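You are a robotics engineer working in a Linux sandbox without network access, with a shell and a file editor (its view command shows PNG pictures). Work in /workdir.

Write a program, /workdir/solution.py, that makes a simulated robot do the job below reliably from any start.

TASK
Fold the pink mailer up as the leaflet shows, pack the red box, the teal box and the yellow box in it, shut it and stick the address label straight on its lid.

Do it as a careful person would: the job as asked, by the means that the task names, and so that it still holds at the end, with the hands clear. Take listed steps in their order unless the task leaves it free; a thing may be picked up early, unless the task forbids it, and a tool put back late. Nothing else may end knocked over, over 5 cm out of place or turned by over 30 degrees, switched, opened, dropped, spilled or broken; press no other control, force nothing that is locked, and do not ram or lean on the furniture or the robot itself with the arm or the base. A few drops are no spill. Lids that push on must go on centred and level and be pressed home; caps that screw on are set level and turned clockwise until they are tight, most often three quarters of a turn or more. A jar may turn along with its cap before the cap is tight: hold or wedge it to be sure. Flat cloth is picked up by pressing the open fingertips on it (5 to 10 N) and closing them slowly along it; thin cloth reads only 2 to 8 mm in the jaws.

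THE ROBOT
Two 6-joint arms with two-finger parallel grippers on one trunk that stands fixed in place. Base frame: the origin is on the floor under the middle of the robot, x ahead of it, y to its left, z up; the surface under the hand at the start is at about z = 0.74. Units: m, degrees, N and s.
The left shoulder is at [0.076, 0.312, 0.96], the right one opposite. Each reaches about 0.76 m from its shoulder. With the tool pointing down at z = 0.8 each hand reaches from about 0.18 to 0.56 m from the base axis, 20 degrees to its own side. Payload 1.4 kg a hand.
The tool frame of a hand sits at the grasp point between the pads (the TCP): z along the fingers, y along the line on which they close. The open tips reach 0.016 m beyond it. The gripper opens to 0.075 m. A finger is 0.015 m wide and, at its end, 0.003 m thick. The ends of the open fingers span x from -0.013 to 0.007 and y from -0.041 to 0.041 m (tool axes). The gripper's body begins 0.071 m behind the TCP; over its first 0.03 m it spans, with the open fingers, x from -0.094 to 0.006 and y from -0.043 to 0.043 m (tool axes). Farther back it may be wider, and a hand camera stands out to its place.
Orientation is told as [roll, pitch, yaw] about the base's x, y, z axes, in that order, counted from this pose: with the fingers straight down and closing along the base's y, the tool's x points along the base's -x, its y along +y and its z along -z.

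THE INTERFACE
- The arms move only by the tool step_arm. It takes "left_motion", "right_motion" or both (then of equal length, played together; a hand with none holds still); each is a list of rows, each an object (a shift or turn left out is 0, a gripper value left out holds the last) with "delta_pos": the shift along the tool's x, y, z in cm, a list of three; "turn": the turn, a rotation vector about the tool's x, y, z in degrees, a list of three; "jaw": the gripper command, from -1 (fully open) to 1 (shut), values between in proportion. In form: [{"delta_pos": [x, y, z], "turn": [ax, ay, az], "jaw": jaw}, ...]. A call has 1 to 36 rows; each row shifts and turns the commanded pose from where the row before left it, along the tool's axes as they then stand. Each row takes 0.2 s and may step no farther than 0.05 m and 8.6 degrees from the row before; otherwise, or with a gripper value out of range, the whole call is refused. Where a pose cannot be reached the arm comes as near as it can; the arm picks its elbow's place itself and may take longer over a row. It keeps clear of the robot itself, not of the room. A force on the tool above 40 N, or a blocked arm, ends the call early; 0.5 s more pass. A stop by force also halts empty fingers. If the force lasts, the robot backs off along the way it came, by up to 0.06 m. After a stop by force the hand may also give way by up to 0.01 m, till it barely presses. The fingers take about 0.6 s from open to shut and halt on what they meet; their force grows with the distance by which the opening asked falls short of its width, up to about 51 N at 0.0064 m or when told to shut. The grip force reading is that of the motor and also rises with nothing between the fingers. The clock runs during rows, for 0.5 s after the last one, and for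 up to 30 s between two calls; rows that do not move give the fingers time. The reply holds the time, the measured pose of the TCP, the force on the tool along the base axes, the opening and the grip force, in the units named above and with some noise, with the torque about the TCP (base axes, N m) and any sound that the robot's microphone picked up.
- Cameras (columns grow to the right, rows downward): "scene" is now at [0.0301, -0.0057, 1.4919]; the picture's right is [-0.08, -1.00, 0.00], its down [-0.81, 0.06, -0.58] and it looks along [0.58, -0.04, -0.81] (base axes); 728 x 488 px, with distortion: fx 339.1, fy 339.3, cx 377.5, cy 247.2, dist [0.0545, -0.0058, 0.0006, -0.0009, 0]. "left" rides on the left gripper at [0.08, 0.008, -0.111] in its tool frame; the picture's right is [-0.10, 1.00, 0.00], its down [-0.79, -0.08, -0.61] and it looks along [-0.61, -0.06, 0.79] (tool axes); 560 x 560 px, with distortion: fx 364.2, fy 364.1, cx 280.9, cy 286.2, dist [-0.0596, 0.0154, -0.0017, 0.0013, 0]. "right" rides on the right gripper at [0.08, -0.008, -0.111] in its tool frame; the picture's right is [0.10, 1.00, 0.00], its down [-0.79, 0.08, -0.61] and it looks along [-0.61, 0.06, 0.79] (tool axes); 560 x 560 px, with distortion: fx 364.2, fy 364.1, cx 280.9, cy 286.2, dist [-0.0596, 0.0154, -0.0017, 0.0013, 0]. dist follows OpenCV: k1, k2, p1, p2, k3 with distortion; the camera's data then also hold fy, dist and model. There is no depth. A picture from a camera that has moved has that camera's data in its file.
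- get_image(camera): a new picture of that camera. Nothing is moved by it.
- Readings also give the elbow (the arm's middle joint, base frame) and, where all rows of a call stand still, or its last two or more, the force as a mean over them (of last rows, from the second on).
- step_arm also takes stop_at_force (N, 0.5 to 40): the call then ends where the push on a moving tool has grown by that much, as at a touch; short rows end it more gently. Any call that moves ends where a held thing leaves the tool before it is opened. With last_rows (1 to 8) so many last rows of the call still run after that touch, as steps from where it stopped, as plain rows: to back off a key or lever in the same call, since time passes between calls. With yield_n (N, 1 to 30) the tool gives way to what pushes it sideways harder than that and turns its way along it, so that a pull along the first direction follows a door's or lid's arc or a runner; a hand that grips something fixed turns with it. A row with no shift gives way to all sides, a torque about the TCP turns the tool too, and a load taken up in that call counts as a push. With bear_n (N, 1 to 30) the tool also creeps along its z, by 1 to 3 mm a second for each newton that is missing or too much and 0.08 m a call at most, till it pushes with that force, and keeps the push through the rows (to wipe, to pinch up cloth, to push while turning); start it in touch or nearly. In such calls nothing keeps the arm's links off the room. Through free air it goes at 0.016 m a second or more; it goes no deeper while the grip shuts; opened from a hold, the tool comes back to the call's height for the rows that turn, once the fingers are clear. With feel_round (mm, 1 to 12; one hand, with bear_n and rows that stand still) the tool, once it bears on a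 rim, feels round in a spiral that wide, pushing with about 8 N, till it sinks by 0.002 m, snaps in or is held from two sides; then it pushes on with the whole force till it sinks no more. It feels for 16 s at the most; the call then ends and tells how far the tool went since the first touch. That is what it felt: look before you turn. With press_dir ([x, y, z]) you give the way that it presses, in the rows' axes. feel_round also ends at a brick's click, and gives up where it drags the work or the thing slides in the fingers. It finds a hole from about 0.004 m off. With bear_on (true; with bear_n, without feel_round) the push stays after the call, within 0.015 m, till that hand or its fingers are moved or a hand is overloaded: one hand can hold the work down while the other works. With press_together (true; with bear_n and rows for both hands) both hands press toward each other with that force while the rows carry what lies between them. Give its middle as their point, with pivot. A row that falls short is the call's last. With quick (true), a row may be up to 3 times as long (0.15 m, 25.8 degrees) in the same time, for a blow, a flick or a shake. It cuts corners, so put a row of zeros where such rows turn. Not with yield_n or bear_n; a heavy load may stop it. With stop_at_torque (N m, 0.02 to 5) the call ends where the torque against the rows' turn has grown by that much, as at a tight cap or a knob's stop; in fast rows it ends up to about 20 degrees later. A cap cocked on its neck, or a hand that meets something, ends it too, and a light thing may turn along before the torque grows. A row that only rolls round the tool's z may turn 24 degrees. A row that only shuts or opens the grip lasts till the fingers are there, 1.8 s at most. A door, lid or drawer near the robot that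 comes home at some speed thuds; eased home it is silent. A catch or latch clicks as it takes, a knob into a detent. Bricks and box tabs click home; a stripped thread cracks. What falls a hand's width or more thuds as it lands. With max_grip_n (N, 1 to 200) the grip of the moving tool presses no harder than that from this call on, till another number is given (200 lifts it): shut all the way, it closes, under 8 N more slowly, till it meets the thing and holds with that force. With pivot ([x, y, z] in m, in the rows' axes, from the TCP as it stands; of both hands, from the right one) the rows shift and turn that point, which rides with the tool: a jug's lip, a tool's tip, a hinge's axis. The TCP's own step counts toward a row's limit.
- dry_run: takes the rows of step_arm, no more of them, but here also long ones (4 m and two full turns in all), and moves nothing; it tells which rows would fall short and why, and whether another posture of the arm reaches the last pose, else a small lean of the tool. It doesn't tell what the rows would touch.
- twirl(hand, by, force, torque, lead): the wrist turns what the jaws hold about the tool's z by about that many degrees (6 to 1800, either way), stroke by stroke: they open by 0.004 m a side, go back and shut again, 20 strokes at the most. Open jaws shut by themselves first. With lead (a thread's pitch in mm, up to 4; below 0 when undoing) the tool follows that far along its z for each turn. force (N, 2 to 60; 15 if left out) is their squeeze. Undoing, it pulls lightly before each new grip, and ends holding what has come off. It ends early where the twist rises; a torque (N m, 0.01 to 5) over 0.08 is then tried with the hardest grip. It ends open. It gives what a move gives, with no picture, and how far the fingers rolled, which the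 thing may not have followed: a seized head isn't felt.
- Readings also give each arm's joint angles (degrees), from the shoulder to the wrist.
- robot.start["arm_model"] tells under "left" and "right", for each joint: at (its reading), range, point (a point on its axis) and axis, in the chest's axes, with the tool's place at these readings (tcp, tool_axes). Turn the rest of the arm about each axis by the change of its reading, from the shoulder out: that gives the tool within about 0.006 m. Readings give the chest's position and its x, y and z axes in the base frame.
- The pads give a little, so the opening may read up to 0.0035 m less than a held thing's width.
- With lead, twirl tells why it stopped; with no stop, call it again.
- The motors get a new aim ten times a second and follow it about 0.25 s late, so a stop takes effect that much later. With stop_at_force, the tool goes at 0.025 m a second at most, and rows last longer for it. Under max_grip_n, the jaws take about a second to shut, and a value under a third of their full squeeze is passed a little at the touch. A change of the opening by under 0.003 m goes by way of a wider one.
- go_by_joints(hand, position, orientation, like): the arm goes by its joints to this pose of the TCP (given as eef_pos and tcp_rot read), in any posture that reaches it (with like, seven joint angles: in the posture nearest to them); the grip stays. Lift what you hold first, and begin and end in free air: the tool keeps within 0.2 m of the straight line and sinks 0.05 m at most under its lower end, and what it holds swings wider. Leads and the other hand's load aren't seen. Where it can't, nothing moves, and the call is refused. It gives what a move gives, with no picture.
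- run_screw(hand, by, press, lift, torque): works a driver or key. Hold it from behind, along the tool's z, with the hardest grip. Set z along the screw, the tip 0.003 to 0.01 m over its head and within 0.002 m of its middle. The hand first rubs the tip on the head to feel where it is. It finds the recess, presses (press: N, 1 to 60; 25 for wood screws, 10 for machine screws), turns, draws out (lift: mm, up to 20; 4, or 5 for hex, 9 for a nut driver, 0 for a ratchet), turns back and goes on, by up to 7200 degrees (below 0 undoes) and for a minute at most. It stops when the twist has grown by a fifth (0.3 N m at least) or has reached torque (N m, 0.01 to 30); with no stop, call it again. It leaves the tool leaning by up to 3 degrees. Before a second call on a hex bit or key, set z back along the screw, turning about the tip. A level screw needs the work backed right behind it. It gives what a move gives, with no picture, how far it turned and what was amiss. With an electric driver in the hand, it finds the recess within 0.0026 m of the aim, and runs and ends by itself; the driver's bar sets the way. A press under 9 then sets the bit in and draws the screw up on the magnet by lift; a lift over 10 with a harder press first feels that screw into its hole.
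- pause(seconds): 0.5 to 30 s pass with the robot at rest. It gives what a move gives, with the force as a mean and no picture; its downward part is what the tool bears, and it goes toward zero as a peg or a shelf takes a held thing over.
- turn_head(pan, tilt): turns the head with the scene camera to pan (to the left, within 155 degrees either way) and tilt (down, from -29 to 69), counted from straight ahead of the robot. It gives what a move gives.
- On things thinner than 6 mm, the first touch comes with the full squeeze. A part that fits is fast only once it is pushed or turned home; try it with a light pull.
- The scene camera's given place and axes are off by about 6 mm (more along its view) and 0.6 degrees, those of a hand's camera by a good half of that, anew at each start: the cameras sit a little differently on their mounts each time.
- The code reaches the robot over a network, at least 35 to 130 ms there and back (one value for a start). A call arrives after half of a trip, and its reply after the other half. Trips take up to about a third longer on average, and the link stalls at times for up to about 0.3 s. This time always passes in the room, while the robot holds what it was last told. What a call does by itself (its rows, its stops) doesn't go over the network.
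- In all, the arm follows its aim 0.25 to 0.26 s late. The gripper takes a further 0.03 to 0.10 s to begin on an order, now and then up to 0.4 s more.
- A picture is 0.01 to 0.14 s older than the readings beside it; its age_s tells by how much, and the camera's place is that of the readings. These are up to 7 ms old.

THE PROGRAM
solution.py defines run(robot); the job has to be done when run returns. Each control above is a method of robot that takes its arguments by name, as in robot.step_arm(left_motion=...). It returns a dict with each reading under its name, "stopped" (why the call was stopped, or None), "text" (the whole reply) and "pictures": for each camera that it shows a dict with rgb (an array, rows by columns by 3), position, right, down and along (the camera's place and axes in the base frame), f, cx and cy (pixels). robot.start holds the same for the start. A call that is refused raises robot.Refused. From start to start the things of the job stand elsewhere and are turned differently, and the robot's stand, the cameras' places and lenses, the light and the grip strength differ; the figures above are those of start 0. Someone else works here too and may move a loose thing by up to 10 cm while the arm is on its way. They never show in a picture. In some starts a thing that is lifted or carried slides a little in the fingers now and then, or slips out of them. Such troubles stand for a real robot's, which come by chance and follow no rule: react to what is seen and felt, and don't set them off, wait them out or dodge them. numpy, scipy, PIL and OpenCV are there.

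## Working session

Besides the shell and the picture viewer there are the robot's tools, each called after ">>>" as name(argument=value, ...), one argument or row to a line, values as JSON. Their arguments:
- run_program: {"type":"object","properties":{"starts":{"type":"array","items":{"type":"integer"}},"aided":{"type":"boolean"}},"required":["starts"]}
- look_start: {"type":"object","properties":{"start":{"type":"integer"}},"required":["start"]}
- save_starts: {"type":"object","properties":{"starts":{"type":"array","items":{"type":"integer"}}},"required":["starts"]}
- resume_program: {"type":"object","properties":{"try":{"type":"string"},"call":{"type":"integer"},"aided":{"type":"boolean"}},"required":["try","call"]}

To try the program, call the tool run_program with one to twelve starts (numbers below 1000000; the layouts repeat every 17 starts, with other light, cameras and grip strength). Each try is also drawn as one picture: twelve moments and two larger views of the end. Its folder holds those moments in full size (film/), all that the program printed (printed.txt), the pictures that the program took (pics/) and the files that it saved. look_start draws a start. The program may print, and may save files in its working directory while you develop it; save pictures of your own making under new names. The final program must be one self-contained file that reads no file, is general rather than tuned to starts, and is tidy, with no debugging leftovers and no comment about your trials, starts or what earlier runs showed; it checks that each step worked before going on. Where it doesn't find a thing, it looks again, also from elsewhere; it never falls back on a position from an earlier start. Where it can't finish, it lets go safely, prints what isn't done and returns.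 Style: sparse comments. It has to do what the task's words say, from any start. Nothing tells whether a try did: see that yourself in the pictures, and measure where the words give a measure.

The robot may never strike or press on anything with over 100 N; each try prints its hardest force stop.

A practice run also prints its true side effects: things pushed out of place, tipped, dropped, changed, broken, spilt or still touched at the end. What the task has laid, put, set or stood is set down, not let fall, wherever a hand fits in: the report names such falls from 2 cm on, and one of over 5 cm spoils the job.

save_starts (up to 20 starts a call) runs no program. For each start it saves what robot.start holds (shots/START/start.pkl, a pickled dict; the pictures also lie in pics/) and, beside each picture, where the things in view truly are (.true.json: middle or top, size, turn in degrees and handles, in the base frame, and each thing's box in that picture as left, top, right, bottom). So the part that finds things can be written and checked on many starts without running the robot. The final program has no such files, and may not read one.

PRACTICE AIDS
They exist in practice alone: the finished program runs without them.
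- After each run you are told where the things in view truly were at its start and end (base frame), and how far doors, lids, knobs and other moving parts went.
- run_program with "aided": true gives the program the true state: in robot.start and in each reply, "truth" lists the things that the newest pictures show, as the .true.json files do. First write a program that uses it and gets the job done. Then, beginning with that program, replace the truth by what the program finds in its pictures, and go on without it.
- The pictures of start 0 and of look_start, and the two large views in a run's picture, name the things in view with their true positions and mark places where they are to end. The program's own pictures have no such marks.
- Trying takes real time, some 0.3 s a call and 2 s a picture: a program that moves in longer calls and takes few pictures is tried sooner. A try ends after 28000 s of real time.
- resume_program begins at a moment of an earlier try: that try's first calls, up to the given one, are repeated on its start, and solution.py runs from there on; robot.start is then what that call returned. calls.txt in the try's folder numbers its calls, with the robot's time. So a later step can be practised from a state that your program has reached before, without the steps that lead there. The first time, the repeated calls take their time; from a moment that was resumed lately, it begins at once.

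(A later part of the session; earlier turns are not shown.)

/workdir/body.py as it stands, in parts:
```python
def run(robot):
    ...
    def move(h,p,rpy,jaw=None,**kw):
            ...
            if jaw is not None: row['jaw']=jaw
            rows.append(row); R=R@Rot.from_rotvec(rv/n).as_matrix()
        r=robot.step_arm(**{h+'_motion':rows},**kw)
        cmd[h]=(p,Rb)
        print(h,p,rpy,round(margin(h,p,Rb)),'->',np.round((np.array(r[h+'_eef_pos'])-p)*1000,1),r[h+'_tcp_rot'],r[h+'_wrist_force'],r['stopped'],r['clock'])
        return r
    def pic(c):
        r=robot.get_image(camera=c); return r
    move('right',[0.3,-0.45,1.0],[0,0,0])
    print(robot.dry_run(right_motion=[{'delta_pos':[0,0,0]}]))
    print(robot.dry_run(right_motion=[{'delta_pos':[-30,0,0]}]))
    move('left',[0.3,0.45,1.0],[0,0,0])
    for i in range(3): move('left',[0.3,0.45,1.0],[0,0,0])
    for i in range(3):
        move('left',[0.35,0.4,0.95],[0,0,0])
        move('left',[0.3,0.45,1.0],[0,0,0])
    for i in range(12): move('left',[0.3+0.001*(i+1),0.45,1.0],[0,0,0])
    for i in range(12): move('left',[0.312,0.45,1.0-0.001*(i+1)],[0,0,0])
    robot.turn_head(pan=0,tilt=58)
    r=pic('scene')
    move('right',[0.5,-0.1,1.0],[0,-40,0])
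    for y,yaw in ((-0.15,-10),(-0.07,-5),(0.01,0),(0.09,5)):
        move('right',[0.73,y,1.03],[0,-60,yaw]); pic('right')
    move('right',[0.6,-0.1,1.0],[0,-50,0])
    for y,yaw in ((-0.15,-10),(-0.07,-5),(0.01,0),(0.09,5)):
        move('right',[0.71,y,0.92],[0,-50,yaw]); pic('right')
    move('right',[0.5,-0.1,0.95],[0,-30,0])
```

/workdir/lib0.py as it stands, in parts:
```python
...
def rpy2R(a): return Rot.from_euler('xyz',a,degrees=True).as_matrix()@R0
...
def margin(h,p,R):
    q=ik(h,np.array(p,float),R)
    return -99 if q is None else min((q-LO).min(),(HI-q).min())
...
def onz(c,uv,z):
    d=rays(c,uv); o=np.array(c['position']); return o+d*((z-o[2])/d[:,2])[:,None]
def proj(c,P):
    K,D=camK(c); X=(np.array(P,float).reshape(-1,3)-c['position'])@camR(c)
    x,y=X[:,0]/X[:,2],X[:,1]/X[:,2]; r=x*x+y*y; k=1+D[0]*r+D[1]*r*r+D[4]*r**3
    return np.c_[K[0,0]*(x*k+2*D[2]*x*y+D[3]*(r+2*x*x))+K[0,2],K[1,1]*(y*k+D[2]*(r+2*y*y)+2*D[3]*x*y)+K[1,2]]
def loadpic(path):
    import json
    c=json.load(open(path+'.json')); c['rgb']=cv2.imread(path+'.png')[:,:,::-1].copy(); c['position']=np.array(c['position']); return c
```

```bash
cd /workdir; head -c 4200 runs/004_start0/printed.txt; python3 -c "
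from lib0 import *
for k,uv in ((12,[[292,168],[372,142]]),(13,[[1013-728,152],[1118-728,142]]),(4,[[293,1138-976],[365,1138-976]]),(9,[[1066-728,660-488],[1120-728,655-488]]),(7,[[1024-728,181],[1140-728,170]])):
    c=loadpic(f'shots/{k}/pics/000_scene')
    print(k,onz(c,uv,0.745))
"
```

```text
right [ 0.3  -0.45  1.  ] [0, 0, 0] 7 -> [ 1.4  3.1 -1.1] [-0.3, -0.7, -0.3] [-1.6, 2.0, -0.9] None 2.4
{'stopped': None, 'text': 'every row is in reach', 'every row is in reach': '', 'truth': [{'name': 'pink mailer', 'centre': [0.481, -0.059, 0.741], 'size': [0.181, 0.112, 0.002], 'yaw': -115.0, 'tilt': 0, 'foot_top_z': [0.74, 0.742]}, {'name': 'red box', 'centre': [0.594, 0.277, 0.759], 'size': [0.1, 0.04, 0.018], 'yaw': -89.0, 'tilt': 0, 'foot_top_z': [0.75, 0.768]}, {'name': 'pink mailer inside', 'top': [0.485, -0.061, 0.742], 'size': [0.142, 0.086], 'yaw': -115.0}, {'name': 'teal box', 'centre': [0.509, 0.276, 0.76], 'size': [0.05, 0.05, 0.02], 'yaw': -89.0, 'tilt': 0, 'foot_top_z': [0.75, 0.77]}, {'name': 'yellow box', 'centre': [0.424, 0.275, 0.759], 'size': [0.055, 0.045, 0.018], 'yaw': -89.0, 'tilt': 0, 'foot_top_z': [0.75, 0.768]}, {'name': 'address label', 'centre': [0.445, -0.393, 0.815], 'size': [0.05, 0.08, 0.0], 'yaw': -78.0, 'tilt': 0, 'foot_top_z': [0.815, 0.816]}, {'name': 'label feeder', 'centre': [0.487, -0.383, 0.777], 'size': [0.12, 0.118, 0.075], 'yaw': -78.0, 'tilt': 0, 'foot_top_z': [0.74, 0.815]}, {'name': 'pink mailer right inner wall', 'centre': [0.401, -0.229, 0.741], 'handles': [[0.391, -0.25, 0.741]], 'moves': 'turns', 'axis': [-0.9, 0.43, 0.0], 'pivot': [0.414, -0.202, 0.741], 'now': 0.0, 'shut_open': [90.0, 0.0]}, {'name': 'pink mailer right wall top', 'centre': [0.415, -0.2, 0.741], 'moves': 'turns', 'axis': [-0.9, 0.43, 0.0], 'pivot': [0.416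, -0.197, 0.741], 'now': 0.0, 'shut_open': [90.0, 0.0]}, {'name': 'purple gift board', 'centre': [0.509, 0.276, 0.745], 'size': [0.13, 0.27, 0.01], 'yaw': -89.0, 'tilt': 0, 'foot_top_z': [0.74, 0.75]}, {'name': 'pink mailer right outer wall', 'centre': [0.429, -0.169, 0.741], 'moves': 'turns', 'axis': [-0.9, 0.43, 0.0], 'pivot': [0.442, -0.141, 0.741], 'now': -0.0, 'shut_open': [90.0, 0.0]}, {'name': 'pink mailer right back ear', 'centre': [0.51, -0.198, 0.741], 'handles': [[0.498, -0.214, 0.741]], 'moves': 'turns', 'axis': [-0.9, 0.43, 0.0], 'pivot': [0.522, -0.176, 0.741], 'now': 0.0, 'shut_open': [90.0, 0.0]}, {'name': 'pink mailer right front ear', 'centre': [0.356, -0.125, 0.741], 'handles': [[0.351, -0.144, 0.741]], 'moves': 'turns', 'axis': [-0.9, 0.43, 0.0], 'pivot': [0.364, -0.102, 0.741], 'now': -0.0, 'shut_open': [90.0, 0.0]}, {'name': 'yellow polishing cloth', 'centre': [0.64, 0.477, 0.757], 'corners': [[0.717, 0.432, 0.741], [0.703, 0.562, 0.741], [0.542, 0.499, 0.741], [0.614, 0.417, 0.753]], 'top_z': 0.797, 'own_corners': [[0.542, 0.499, 0.741], [0.582, 0.48, 0.742], [0.717, 0.432, 0.741], [0.703, 0.562, 0.741]], 'lies_open': 0.27}, {'name': 'teal display cloth', 'centre': [0.655, -0.585, 0.766], 'corners': [[0.734, -0.609, 0.771], [0.601, -0.495, 0.759], [0.544, -0.531, 0.752], [0.694, -0.637, 0.783]], 'top_z': 0.806, 'own_corners': [[0.653, -0.573, 0.741], [0.733, -0.616, 0.741], [0.669, -0.608, 0.793], [0.549, -0.526, 0.741]], 'lies_open': 0.19}, {'name': 'pink mailer right lid wing', 'centre': [0.593, -0.229, 0.741], 'handles': [[0.594, -0.255, 0.741]], 'moves': 'turns', 'axis': [-0.9, 0.43, 0.0], 'pivot': [0.601, -0.207, 0.741], 'now': 0.0, 'shut_open': [90.0, 0.0]}], 'pictures': {}}
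{'stopped': None, 'text': 'right hand would fall short: row 1 (row 1: joint 4 at its end (1 is at the shoulder); short by 0.211 m and 0.0 degrees; no clear posture reaches the last pose from here)', 'right hand would fall short': 'row 1 (row 1: joint 4 at its end (1 is at the shoulder); short by 0.211 m and 0.0 degrees; no clear posture reaches the last pose from here)', 'truth': [{'name': 'pink mailer', 'centre': [0.481, -0.059, 0.741], 'size': [0.181, 0.112, 0.002], 'yaw': -115.0, 'tilt': 0, 'foot_top_z': [0.74, 0.742]}, {'name': 'red box', 'centre': [0.594, 0.277, 0.759], 'size': [0.1, 0.04, 0.018], 'yaw': -89.0, 'tilt': 0, 'foot_top_z': [0.75, 0.768]}, {'name': 'pink mailer inside', 'top': [0.485, -0.061, 0.742], 'size': [0.142, 0.086], 'yaw': -115.0}, {'name': 'teal box', 'centre': [0.509, 0.276, 0.76], 'size': [0.05, 0.05, 0.02], 'yaw': -89.0, 'tilt': 0, 'foot_top_z': [0.75, 0.77]}, {'name': 'yellow box', 'centre': [0.424, 0.275, 0.759], 'size': [12 [[ 0.6389  0.0113  0.745 ]
 [ 0.6503 -0.2403  0.745 ]]
13 [[ 0.7346 -0.0012  0.745 ]
 [ 0.6661 -0.3023  0.745 ]]
4 [[0.7128 0.2258 0.745 ]
 [0.7089 0.0179 0.745 ]]
9 [[ 0.6576  0.0049  0.745 ]
 [ 0.6458 -0.1786  0.745 ]]
7 [[ 0.6925  0.0595  0.745 ]
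 [ 0.6299 -0.3212  0.745 ]]
```

```bash
cd /workdir; grep '^left' runs/004_start0/printed.txt | head -26; python3 - <<'EOF'
import re
s=open('/workdir/body.py').read()
a=s.index("    move('right',[0.3,-0.45,1.0]")
s=s[:a]+'''    move('left',[0.3,0.45,1.0],[0,0,0])
    move('right',[0.3,-0.45,1.0],[0,0,0])
    robot.turn_head(pan=-10,tilt=60)
    r=pic('scene')
    move('right',[0.45,-0.2,1.0],[0,-40,0])
    for y,yaw in ((-0.27,-10),(-0.19,-5),(-0.11,0),(-0.03,5)):
        move('right',[0.64,y,1.03],[0,-65,yaw]); pic('right')
    move('right',[0.5,-0.1,1.0],[0,-50,0])
    for y,yaw in ((-0.27,-10),(-0.19,-5),(-0.11,0),(-0.03,5)):
        move('right',[0.62,y,0.91],[0,-50,yaw]); pic('right')
    move('right',[0.45,-0.15,0.95],[0,-30,0])
    for p in ([0.26,-0.25,0.86],[0.26,-0.1,0.86],[0.38,-0.1,0.86],[0.38,-0.25,0.86],[0.5,-0.18,0.86],[0.3,-0.17,0.97]):
        move('right',p,[0,15,0]); pic('right')
'''
open('/workdir/body.py','w').write(s)
EOF
cat lib0.py body.py > solution.py; python3 -c "
from lib0 import *
print([margin('right',[0.64,y,1.03],rpy2R([0,-65,yaw])) for y,yaw in ((-0.27,-10),(-0.19,-5),(-0.11,0),(-0.03,5))])
print([margin('right',p,rpy2R([0,15,0])) for p in ([0.26,-0.25,0.86],[0.26,-0.1,0.86],[0.38,-0.1,0.86],[0.38,-0.25,0.86],[0.5,-0.18,0.86],[0.3,-0.17,0.97])])"
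```

```text
left [0.3  0.45 1.  ] [0, 0, 0] 7 -> [-4.5 -1.1 -3.7] [0.2, 0.0, 0.1] [-1.9, -0.7, -1.7] None 3.4
left [0.3  0.45 1.  ] [0, 0, 0] 7 -> [-3.6 -0.7 -3.4] [0.3, -0.1, 0.1] [-1.0, -0.8, 0.1] None 4.1
left [0.3  0.45 1.  ] [0, 0, 0] 7 -> [-3.5 -0.8 -3.4] [0.3, -0.1, 0.1] [-0.4, -0.5, -0.5] None 4.9
left [0.3  0.45 1.  ] [0, 0, 0] 7 -> [-3.5 -0.8 -3.4] [0.3, -0.1, 0.0] [-1.3, -0.1, -0.7] None 5.6
left [0.35 0.4  0.95] [0, 0, 0] 17 -> [-0.6  1.2  2.5] [0.2, -0.5, -0.1] [-0.6, 0.9, -0.1] None 6.8
left [0.3  0.45 1.  ] [0, 0, 0] 7 -> [ 0.6 -1.  -5.2] [-0.3, 0.9, 0.2] [-0.1, -0.6, -1.6] None 7.9
left [0.35 0.4  0.95] [0, 0, 0] 17 -> [0.6 1.  7. ] [0.2, -0.5, -0.1] [0.5, 0.3, 0.5] None 9.1
left [0.3  0.45 1.  ] [0, 0, 0] 7 -> [ 1.   0.1 -4.9] [-0.3, 0.9, 0.1] [-0.8, -1.2, -0.8] None 10.2
left [0.35 0.4  0.95] [0, 0, 0] 17 -> [-1.6  4.1  4.7] [0.2, -0.5, -0.1] [-0.8, 0.5, 1.1] None 11.3
left [0.3  0.45 1.  ] [0, 0, 0] 7 -> [ 0.6 -1.2 -5.9] [-0.3, 0.9, 0.2] [-0.2, -1.7, -0.6] None 12.5
left [0.301 0.45  1.   ] [0, 0, 0] 7 -> [ 0.7 -0.5 -4.9] [-0.1, 0.6, 0.2] [-0.1, 0.3, -1.2] None 13.2
left [0.302 0.45  1.   ] [0, 0, 0] 7 -> [-0.4 -0.6 -4.8] [-0.1, 0.6, 0.2] [0.7, -1.3, -0.3] None 14.0
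left [0.303 0.45  1.   ] [0, 0, 0] 7 -> [-0.3 -0.4 -2.7] [0.0, 0.4, 0.2] [-1.4, -0.9, -1.8] None 14.7
left [0.304 0.45  1.   ] [0, 0, 0] 7 -> [-1.1 -0.3 -2.6] [0.0, 0.3, 0.2] [0.1, -0.4, -1.3] None 15.5
left [0.305 0.45  1.   ] [0, 0, 0] 7 -> [-1.5 -0.2 -2. ] [0.1, 0.2, 0.1] [-0.2, 0.5, -0.8] None 16.2
left [0.306 0.45  1.   ] [0, 0, 0] 7 -> [-1.7  0.  -1.4] [0.2, 0.0, 0.1] [-1.0, -0.5, -0.3] None 17.0
left [0.307 0.45  1.   ] [0, 0, 0] 7 -> [-0.5  0.3  0.5] [0.4, -0.3, 0.0] [-1.7, 0.0, -1.8] None 17.7
left [0.308 0.45  1.   ] [0, 0, 0] 7 -> [-1.   0.4  0.5] [0.3, -0.3, 0.0] [-0.8, -0.6, -1.1] None 18.4
left [0.309 0.45  1.   ] [0, 0, 0] 7 -> [-1.4  0.7  0.5] [0.3, -0.3, 0.0] [-0.7, -0.5, -0.7] None 19.2
left [0.31 0.45 1.  ] [0, 0, 0] 7 -> [-1.2  1.4  0.5] [0.3, -0.3, 0.0] [-0.7, 0.1, -0.4] None 19.9
left [0.311 0.45  1.   ] [0, 0, 0] 6 -> [-1.6  1.8  0. ] [0.3, -0.3, 0.0] [-0.5, -0.6, -0.5] None 20.7
left [0.312 0.45  1.   ] [0, 0, 0] 6 -> [-1.2  2.6  0.3] [0.3, -0.2, 0.0] [-2.0, -0.3, -2.0] None 21.4
left [0.312 0.45  0.999] [0, 0, 0] 7 -> [0.  2.5 1.2] [0.4, -0.4, 0.0] [-1.0, 0.5, 0.0] None 22.2
left [0.312 0.45  0.998] [0, 0, 0] 7 -> [-0.3  2.5  2.4] [0.4, -0.4, 0.0] [-0.5, 0.4, 0.1] None 22.9
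left [0.312 0.45  0.997] [0, 0, 0] 7 -> [-0.1  2.5  3.3] [0.4, -0.4, -0.1] [-0.9, -0.2, -0.3] None 23.7
left [0.312 0.45  0.996] [0, 0, 0] 7 -> [-0.1  2.5  4.2] [0.4, -0.4, -0.1] [-0.7, -0.3, 0.5] None 24.4
[np.float64(72.89636022494348), np.float64(69.79923622382972), np.float64(67.27488197306936), np.float64(53.823717892132905)]
[np.float64(28.68221359194868), np.float64(26.23005002974668), np.float64(9.40067355660625), np.float64(15.835839428949782), -99, np.float64(1.1140780057652506)]
```

```bash
cd /workdir; sed -i 's/,\[0.5,-0.18,0.86\],\[0.3,-0.17,0.97\])/,[0.42,-0.18,0.86],[0.27,-0.17,0.95])/' body.py; cat lib0.py body.py > solution.py
```

```text
(no output)
```

>>> run_program(
  starts=[12],
  aided=true,
)

```text
start 12: the program ran to its end; ended at 30 s after 35 calls; force stops 0; side effects: none; picture: runs/005_start12/film.png
truly, at the start (base frame, m): pink mailer middle [0.298, -0.154, 0.741], turned -75.0 degrees; red box middle [0.44, 0.131, 0.759], turned -105.0 degrees; pink mailer inside top [0.301, -0.153, 0.742], turned -75.0 degrees; teal box middle [0.358, 0.154, 0.76], turned -105.0 degrees; yellow box middle [0.276, 0.177, 0.759], turned -105.0 degrees; address label middle [0.309, -0.462, 0.815], turned -119.0 degrees; pink mailer right outer wall middle [0.33, -0.272, 0.741], turned to -0.0 degrees (shut 90.0, open 0.0); pink mailer left inner wall middle [0.247, 0.027, 0.741], turned to 0.0 degrees (shut 90.0, open 0.0); pink mailer left wall top middle [0.256, -0.005, 0.741], turned to 0.0 degrees (shut 90.0, open 0.0); pink mailer right wall top middle [0.339, -0.304, 0.741], turned to 0.0 degrees (shut 90.0, open 0.0); pink mailer right front ear middle [0.245, -0.286, 0.741], turned to -0.0 degrees (shut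 90.0, open 0.0); pink mailer right back ear middle [0.41, -0.241, 0.741], turned to 0.0 degrees (shut 90.0, open 0.0); pink mailer left outer wall middle [0.265, -0.037, 0.741], turned to -0.0 degrees (shut 90.0, open 0.0); pink mailer right inner wall middle [0.348, -0.336, 0.741], turned to 0.0 degrees (shut 90.0, open 0.0); pink mailer left back ear middle [0.35, -0.022, 0.741], turned to 0.0 degrees (shut 90.0, open 0.0); pink mailer front wall middle [0.214, -0.177, 0.741], turned to 0.0 degrees (shut 90.0, open 0.0)
truly, at the end (base frame, m): pink mailer middle [0.298, -0.154, 0.741], turned -75.0 degrees; red box middle [0.44, 0.131, 0.759], turned -105.0 degrees; pink mailer inside top [0.301, -0.153, 0.742], turned -75.0 degrees; teal box middle [0.358, 0.154, 0.76], turned -105.0 degrees; yellow box middle [0.276, 0.177, 0.759], turned -105.0 degrees; address label middle [0.309, -0.462, 0.815], turned -119.0 degrees; pink mailer front wall middle [0.214, -0.177, 0.741], turned to 0.0 degrees (shut 90.0, open 0.0); pink mailer right outer wall middle [0.33, -0.272, 0.741], turned to -0.0 degrees (shut 90.0, open 0.0); pink mailer back wall middle [0.381, -0.131, 0.741], turned to -0.0 degrees (shut 90.0, open 0.0); pink mailer right front ear middle [0.245, -0.286, 0.741], turned to -0.0 degrees (shut 90.0, open 0.0); pink mailer right wall top middle [0.339, -0.304, 0.741], turned to 0.0 degrees (shut 90.0, open 0.0); pink mailer left outer wall middle [0.265, -0.037, 0.741], turned to -0.0 degrees (shut 90.0, open 0.0); pink mailer right back ear middle [0.41, -0.241, 0.741], turned to 0.0 degrees (shut 90.0, open 0.0); pink mailer left front ear middle [0.185, -0.068, 0.741], turned to -0.0 degrees (shut 90.0, open 0.0); pink mailer left back ear middle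 [0.35, -0.022, 0.741], turned to 0.0 degrees (shut 90.0, open 0.0); pink mailer right inner wall middle [0.348, -0.336, 0.741], turned to 0.0 degrees (shut 90.0, open 0.0)
truly, parts that move: pink mailer right outer wall turns from 90 (shut) to 0 (open) degrees: -0 at the start, -0 to -0 on the way, -0 at the end; pink mailer left inner wall turns from 90 (shut) to 0 (open) degrees: 0 at the start, 0 to 0 on the way, 0 at the end; pink mailer left wall top turns from 90 (shut) to 0 (open) degrees: 0 at the start, 0 to 0 on the way, 0 at the end; pink mailer right wall top turns from 90 (shut) to 0 (open) degrees: 0 at the start, 0 to 0 on the way, 0 at the end; pink mailer right front ear turns from 90 (shut) to 0 (open) degrees: -0 at the start, -0 to -0 on the way, -0 at the end; pink mailer right back ear turns from 90 (shut) to 0 (open) degrees: 0 at the start, 0 to 0 on the way, 0 at the end; pink mailer left outer wall turns from 90 (shut) to 0 (open) degrees: -0 at the start, -0 to -0 on the way, -0 at the end; pink mailer right inner wall turns from 90 (shut) to 0 (open) degrees: 0 at the start, 0 to 0 on the way, 0 at the end
left [0.3  0.45 1.  ] [0, 0, 0] 7 -> [ -1.5 -10.8   1.7] [-0.7, -0.1, -0.2] [-0.8, -3.7, -1.6] None 2.8
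right [ 0.3  -0.45  1.  ] [0, 0, 0] 7 -> [-0.2  1.3  1.6] [-0.1, -0.4, -0.4] [-0.8, 1.4, -1.9] None 4.5
right [ 0.45 -0.2   1.  ] [0, -40, 0] 53 -> [-0.4 -0.4  5. ] [0.3, -40.1, 0.3] [0.8, 0.4, 0.9] None 8.0
right [ 0.64 -0.27  1.03] [0, -65, -10] 73 -> [-6.2  1.7 -0.5] [1.0, -64.4, -10.3] [-0.4, 0.2, -0.3] None 9.7
right [ 0.64 -0.19  1.03] [0, -65, -5] 70 -> [-0.8 -1.9  3.7] [-0.1, -65.7, -4.6] [-2.8, -0.1, -0.4] None 11.0
right [ 0.64 -0.11  1.03] [0, -65, 0] 67 -> [-1.6 -3.6  5.7] [-0.1, -65.5, 0.3] [0.8, -0.5, 0.2] None 12.0
right [ 0.64 -0.03  1.03] [0, -65, 5] 54 -> [-1.8 -1.9  7.1] [0.0, -65.6, 5.5] [-3.8, -1.8, -0.8] None 13.1
right [ 0.5 -0.1  1. ] [0, -50, 0] 63 -> [ 2.9  3.3 -4.7] [0.0, -50.1, 0.4] [0.6, 0.9, -0.4] None 14.5
right [ 0.62 -0.27  0.91] [0, -50, -10] 76 -> [-2.4  0.1 -0.2] [-0.2, -49.6, -10.3] [-1.9, 0.3, -0.8] None 16.3
right [ 0.62 -0.19  0.91] [0, -50, -5] 73 -> [-0.4  2.   4.3] [0.4, -50.7, -5.1] [0.1, 0.2, 0.2] None 17.5
right [ 0.62 -0.11  0.91] [0, -50, 0] 71 -> [0.8 2.6 6.1] [0.8, -50.9, -0.3] [-3.2, -0.7, -0.3] None 18.6
right [ 0.62 -0.03  0.91] [0, -50, 5] 57 -> [1.6 1.2 7.1] [0.5, -50.7, 5.2] [-3.4, -2.1, -0.5] None 19.6
right [ 0.45 -0.15  0.95] [0, -30, 0] 47 -> [ 7.1  0.2 -2.6] [-0.9, -30.5, 0.5] [1.5, 0.6, 1.3] None 21.4
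right [ 0.26 -0.25  0.86] [0, 15, 0] 29 -> [5.2 1.9 3.4] [-0.4, 13.4, 0.0] [0.5, -0.3, 0.0] None 23.2
right [ 0.26 -0.1   0.86] [0, 15, 0] 26 -> [ 3.3 -1.9 -0.2] [0.1, 13.8, 0.4] [-1.3, -0.8, -1.1] None 24.7
right [ 0.38 -0.1   0.86] [0, 15, 0] 9 -> [1.1 1.7 3.3] [0.7, 14.3, -0.1] [-3.2, 0.1, -0.7] None 25.9
right [ 0.38 -0.25  0.86] [0, 15, 0] 16 -> [ 2.1  0.3 -4.5] [0.2, 16.0, -0.4] [2.0, 0.7, 0.2] None 27.4
right [ 0.42 -0.18  0.86] [0, 15, 0] 6 -> [ 4.8 -3.5  1.4] [-0.2, 13.8, 0.3] [-3.2, -0.3, -0.7] None 28.6
right [ 0.27 -0.17  0.95] [0, 15, 0] 8 -> [ 7.6 -5.1 -6.1] [-0.4, 14.4, 0.2] [0.1, 0.6, -0.1] None 30.3
```

```bash
cd /workdir; ls runs/005_start12/pics/*right.png; python3 -c "
import cv2, numpy as np, glob
f=sorted(glob.glob('runs/005_start12/pics/*right.png'))[1:]
ims=[cv2.rotate(cv2.imread(n),cv2.ROTATE_180) for n in f]
a=[cv2.resize(i[150:],None,fx=1.6,fy=1.6,interpolation=cv2.INTER_CUBIC) for i in ims]
cv2.imwrite('tmp/a.png',np.vstack([np.hstack([a[3],a[2]]),np.hstack([a[1],a[0]])]))
cv2.imwrite('tmp/b.png',np.vstack([np.hstack([a[7],a[6]]),np.hstack([a[5],a[4]])]))
cv2.imwrite('tmp/c.png',np.vstack([np.hstack(ims[8:11]),np.hstack(ims[11:14])]))
"
```

```text
runs/005_start12/pics/000_right.png
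runs/005_start12/pics/008_right.png
runs/005_start12/pics/011_right.png
runs/005_start12/pics/013_right.png
runs/005_start12/pics/015_right.png
runs/005_start12/pics/019_right.png
runs/005_start12/pics/021_right.png
runs/005_start12/pics/023_right.png
runs/005_start12/pics/025_right.png
runs/005_start12/pics/029_right.png
runs/005_start12/pics/031_right.png
runs/005_start12/pics/033_right.png
runs/005_start12/pics/036_right.png
runs/005_start12/pics/038_right.png
runs/005_start12/pics/040_right.png
```

View /workdir/tmp/a.png

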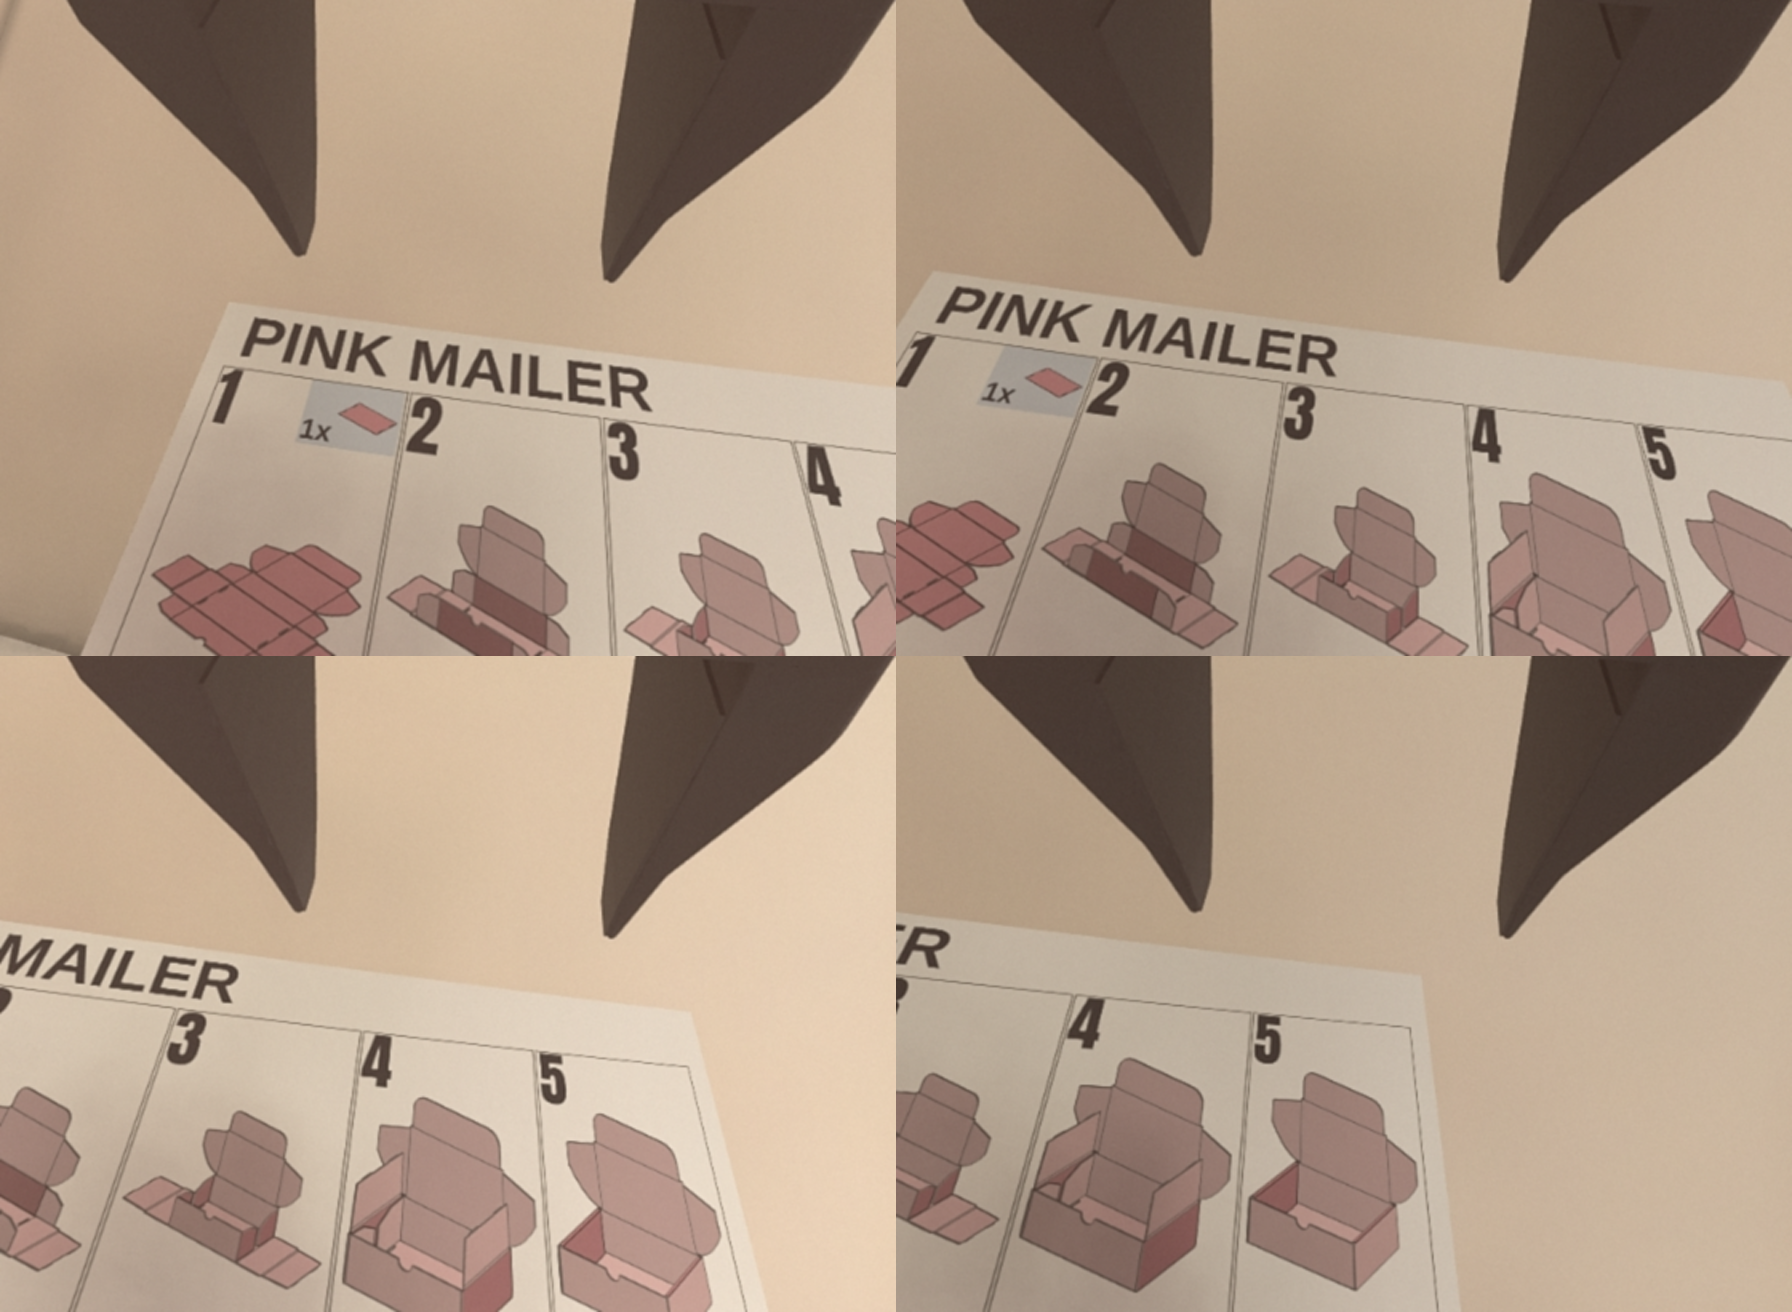

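View /workdir/tmp/c.png

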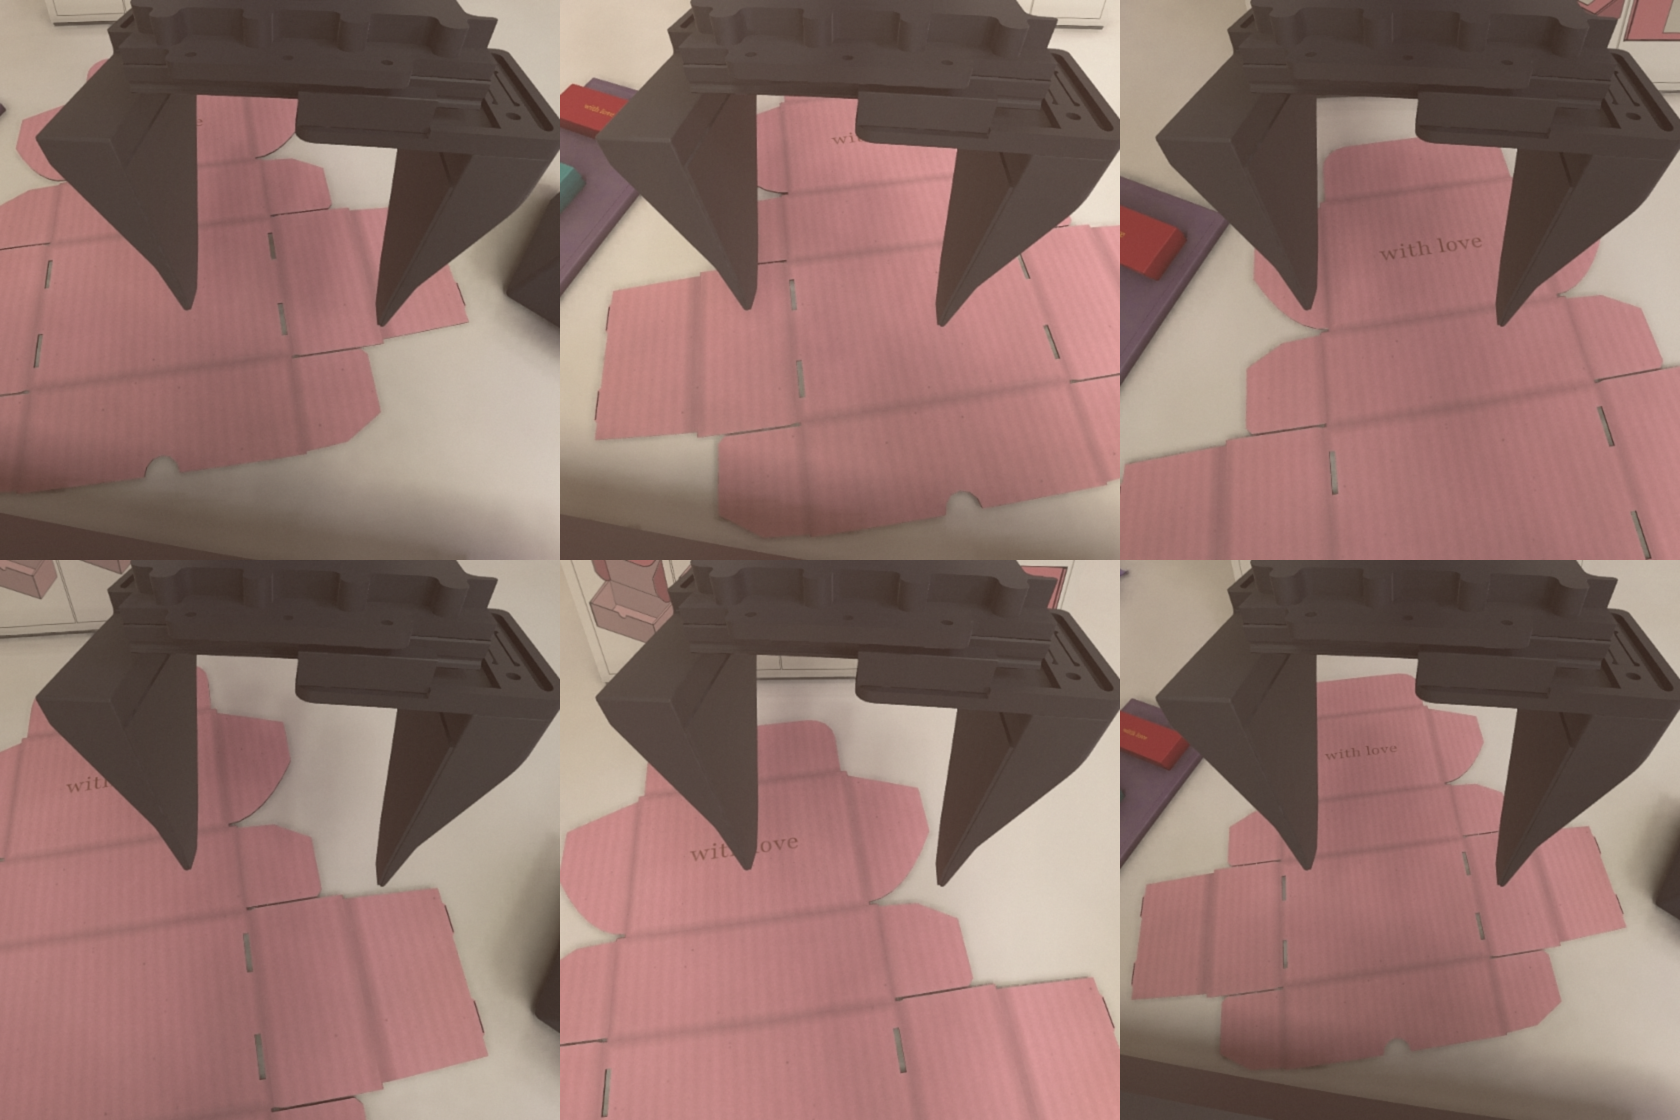

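View /workdir/tmp/b.png

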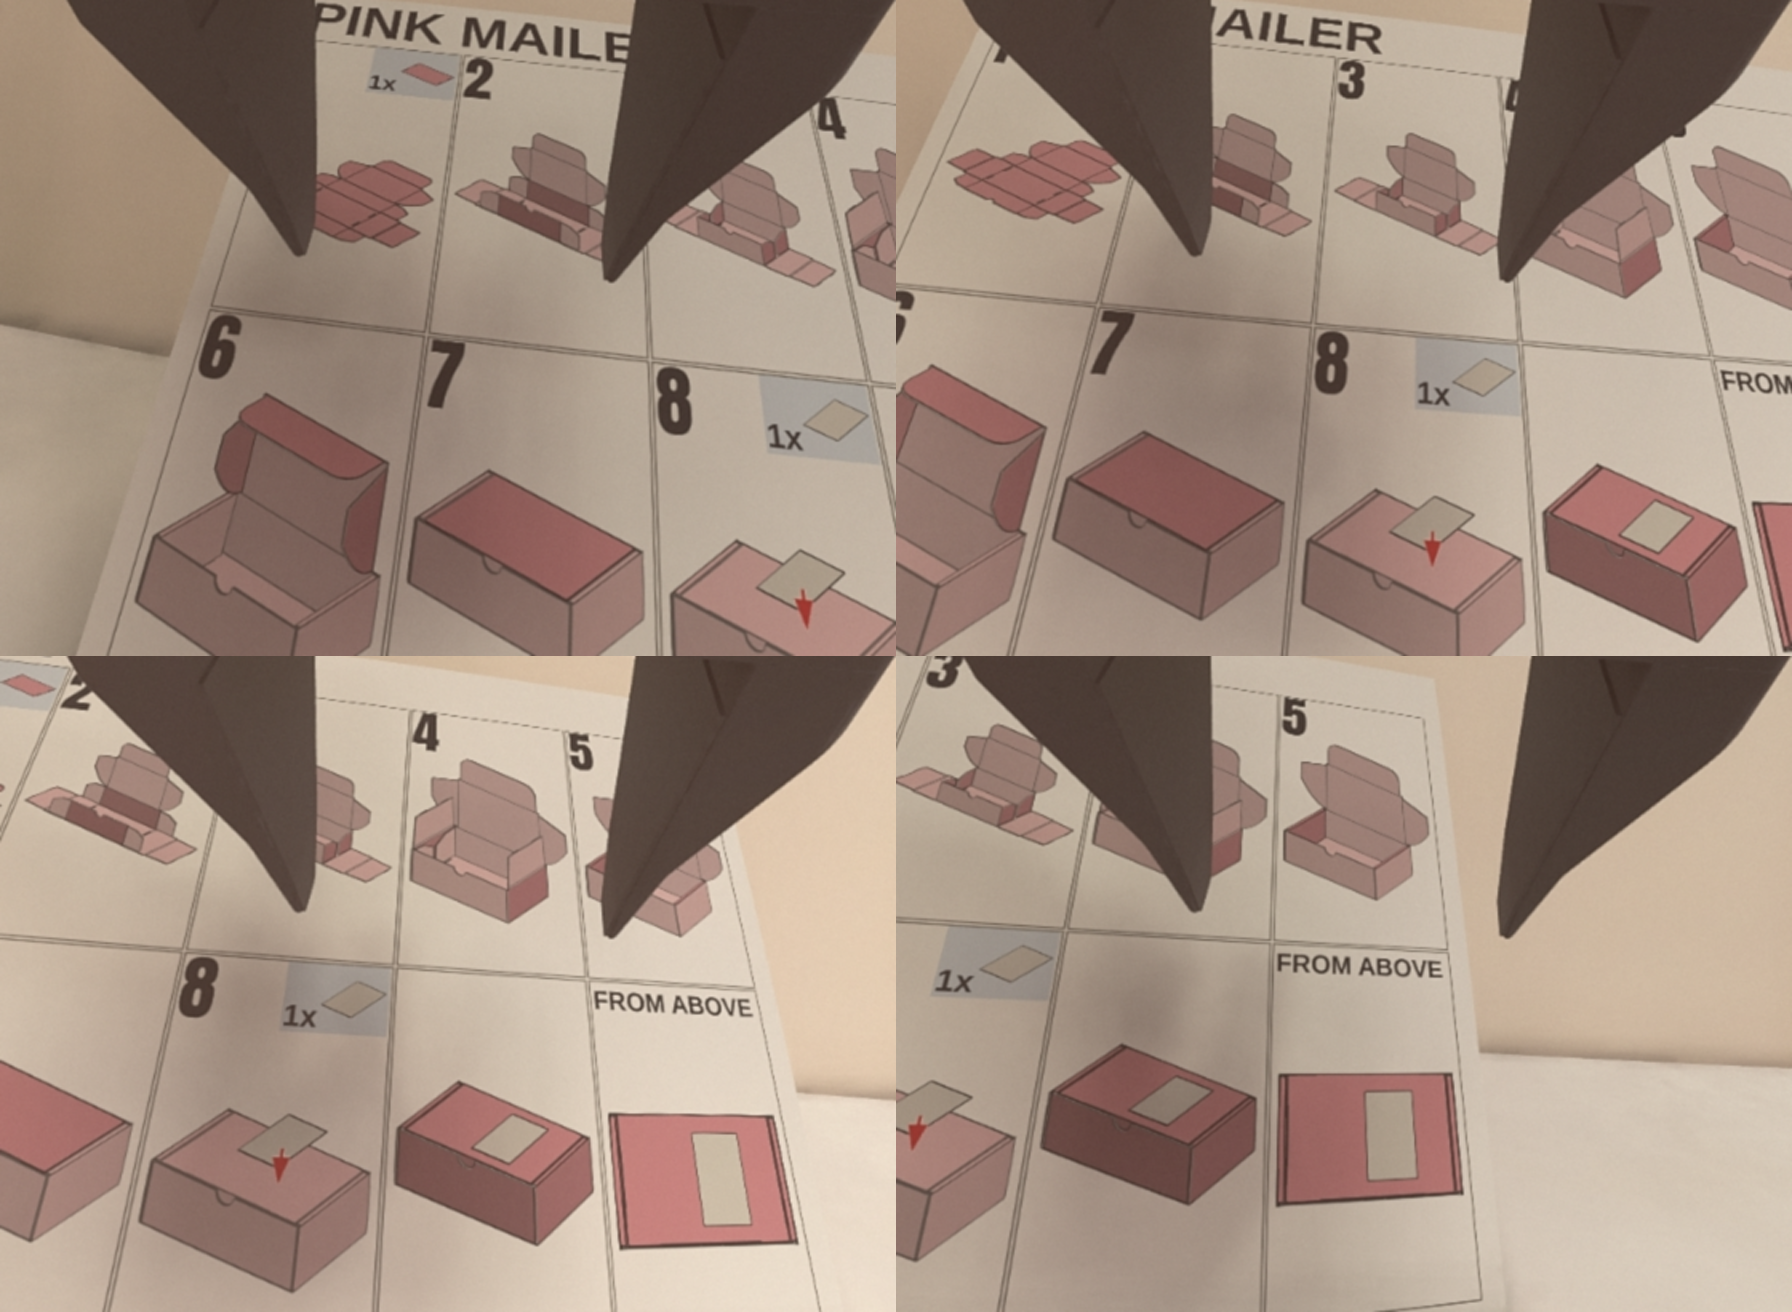

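```bash
cd /workdir; cat >> lib0.py <<'EOF'
def plane_view(c,O,U,V,ur,vr,res):
    us=np.arange(ur[1],ur[0],-res); vs=np.arange(vr[1],vr[0],-res)
    P=O+us[:,None,None]*U+vs[None,:,None]*V
    uv=proj(c,P.reshape(-1,3)).reshape(len(us),len(vs),2).astype(np.float32)
    return cv2.remap(c['rgb'],uv[...,0],uv[...,1],cv2.INTER_CUBIC)
EOF
cat > t.py <<'EOF'
from lib0 import *
import json
# part data in the mailer frame, averaged over starts
acc={}
for i in range(17):
    T={}
    for c in ['scene','left','right']:
        for t in json.load(open(f'shots/{i}/pics/000_{c}.true.json'))['things']: T[t['name']]=t
    m=T['pink mailer']; ax=[t for n,t in T.items() if n in('pink mailer front wall',)]
    a=np.radians(m['yaw']+90); U=np.array([np.cos(a),np.sin(a),0]); V=np.array([-np.sin(a),np.cos(a),0]); O=np.array(m['centre'])
    for n,t in T.items():
        if 'pivot' in t:
            row=[(np.array(t[k])-O)@X for k in('pivot','centre') for X in (U,V)]
            row+= [(np.array(t['handles'][0])-O)@X for X in (U,V)] if 'handles' in t else [0,0]
            acc.setdefault(n,[]).append(row)
for n in sorted(acc): print(n[12:],len(acc[n]),np.round(np.mean(acc[n],0)*1000,1))
c=loadpic('runs/003_start0/pics/004_scene')
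a=np.radians(-25); U=np.array([np.cos(a),np.sin(a),0]); V=np.array([-np.sin(a),np.cos(a),0]); O=np.array([0.481,-0.059,0.742])
im=plane_view(c,O,U,V,(-0.14,0.30),(-0.24,0.24),0.0005)
c=loadpic('runs/005_start12/pics/040_right')
a=np.radians(15); U=np.array([np.cos(a),np.sin(a),0]); V=np.array([-np.sin(a),np.cos(a),0]); O=np.array([0.298,-0.154,0.742])
im2=plane_view(c,O,U,V,(-0.14,0.30),(-0.24,0.24),0.0005)
cv2.imwrite('tmp/a.png',np.hstack([im,im2])[:,:,::-1])
print(margin('left',[0.35,0.12,0.97],rpy2R([0,-45,-90])))
EOF
python3 t.py
```

```text
back wall 13 [56.  -0.1 87.1 -0.1  0.   0. ]
front wall 17 [-56.    0.  -86.7   0.2   0.    0. ]
left back ear 9 [ 87.2  88.4  85.2 113.4  81.2 132.6]
left front ear 12 [-87.4  88.5 -85.2 113.1 -81.2 132.3]
left inner wall 10 [ -0.  157.4  -0.2 188.   -0.1 210.9]
left lid wing 4 [172.   82.5 174.2 105.8 185.3 128.6]
left outer wall 13 [  0.   90.8   0.1 121.9   0.    0. ]
left wall top 10 [ -0.1 152.7  -0.1 155.1   0.    0. ]
lid 4 [117.9   0.1 172.8   0.2   0.    0. ]
right back ear 11 [  87.1  -88.7   84.9 -113.5   81.  -132.7]
right front ear 14 [ -87.6  -88.5  -85.5 -113.2  -81.7 -132.4]
right inner wall 10 [  -0.5 -157.7   -0.6 -188.1   -0.6 -211. ]
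right lid wing 4 [ 171.3  -83.1  173.2 -106.4  184.5 -129.5]
right outer wall 15 [  -0.2  -90.8   -0.1 -122.     0.     0. ]
right wall top 12 [  -0.4 -152.9   -0.3 -155.3    0.     0. ]
tuck flap 3 [227.2  -0.5 255.5  -0.3 275.6  -0.6]
36.62851080212114
```

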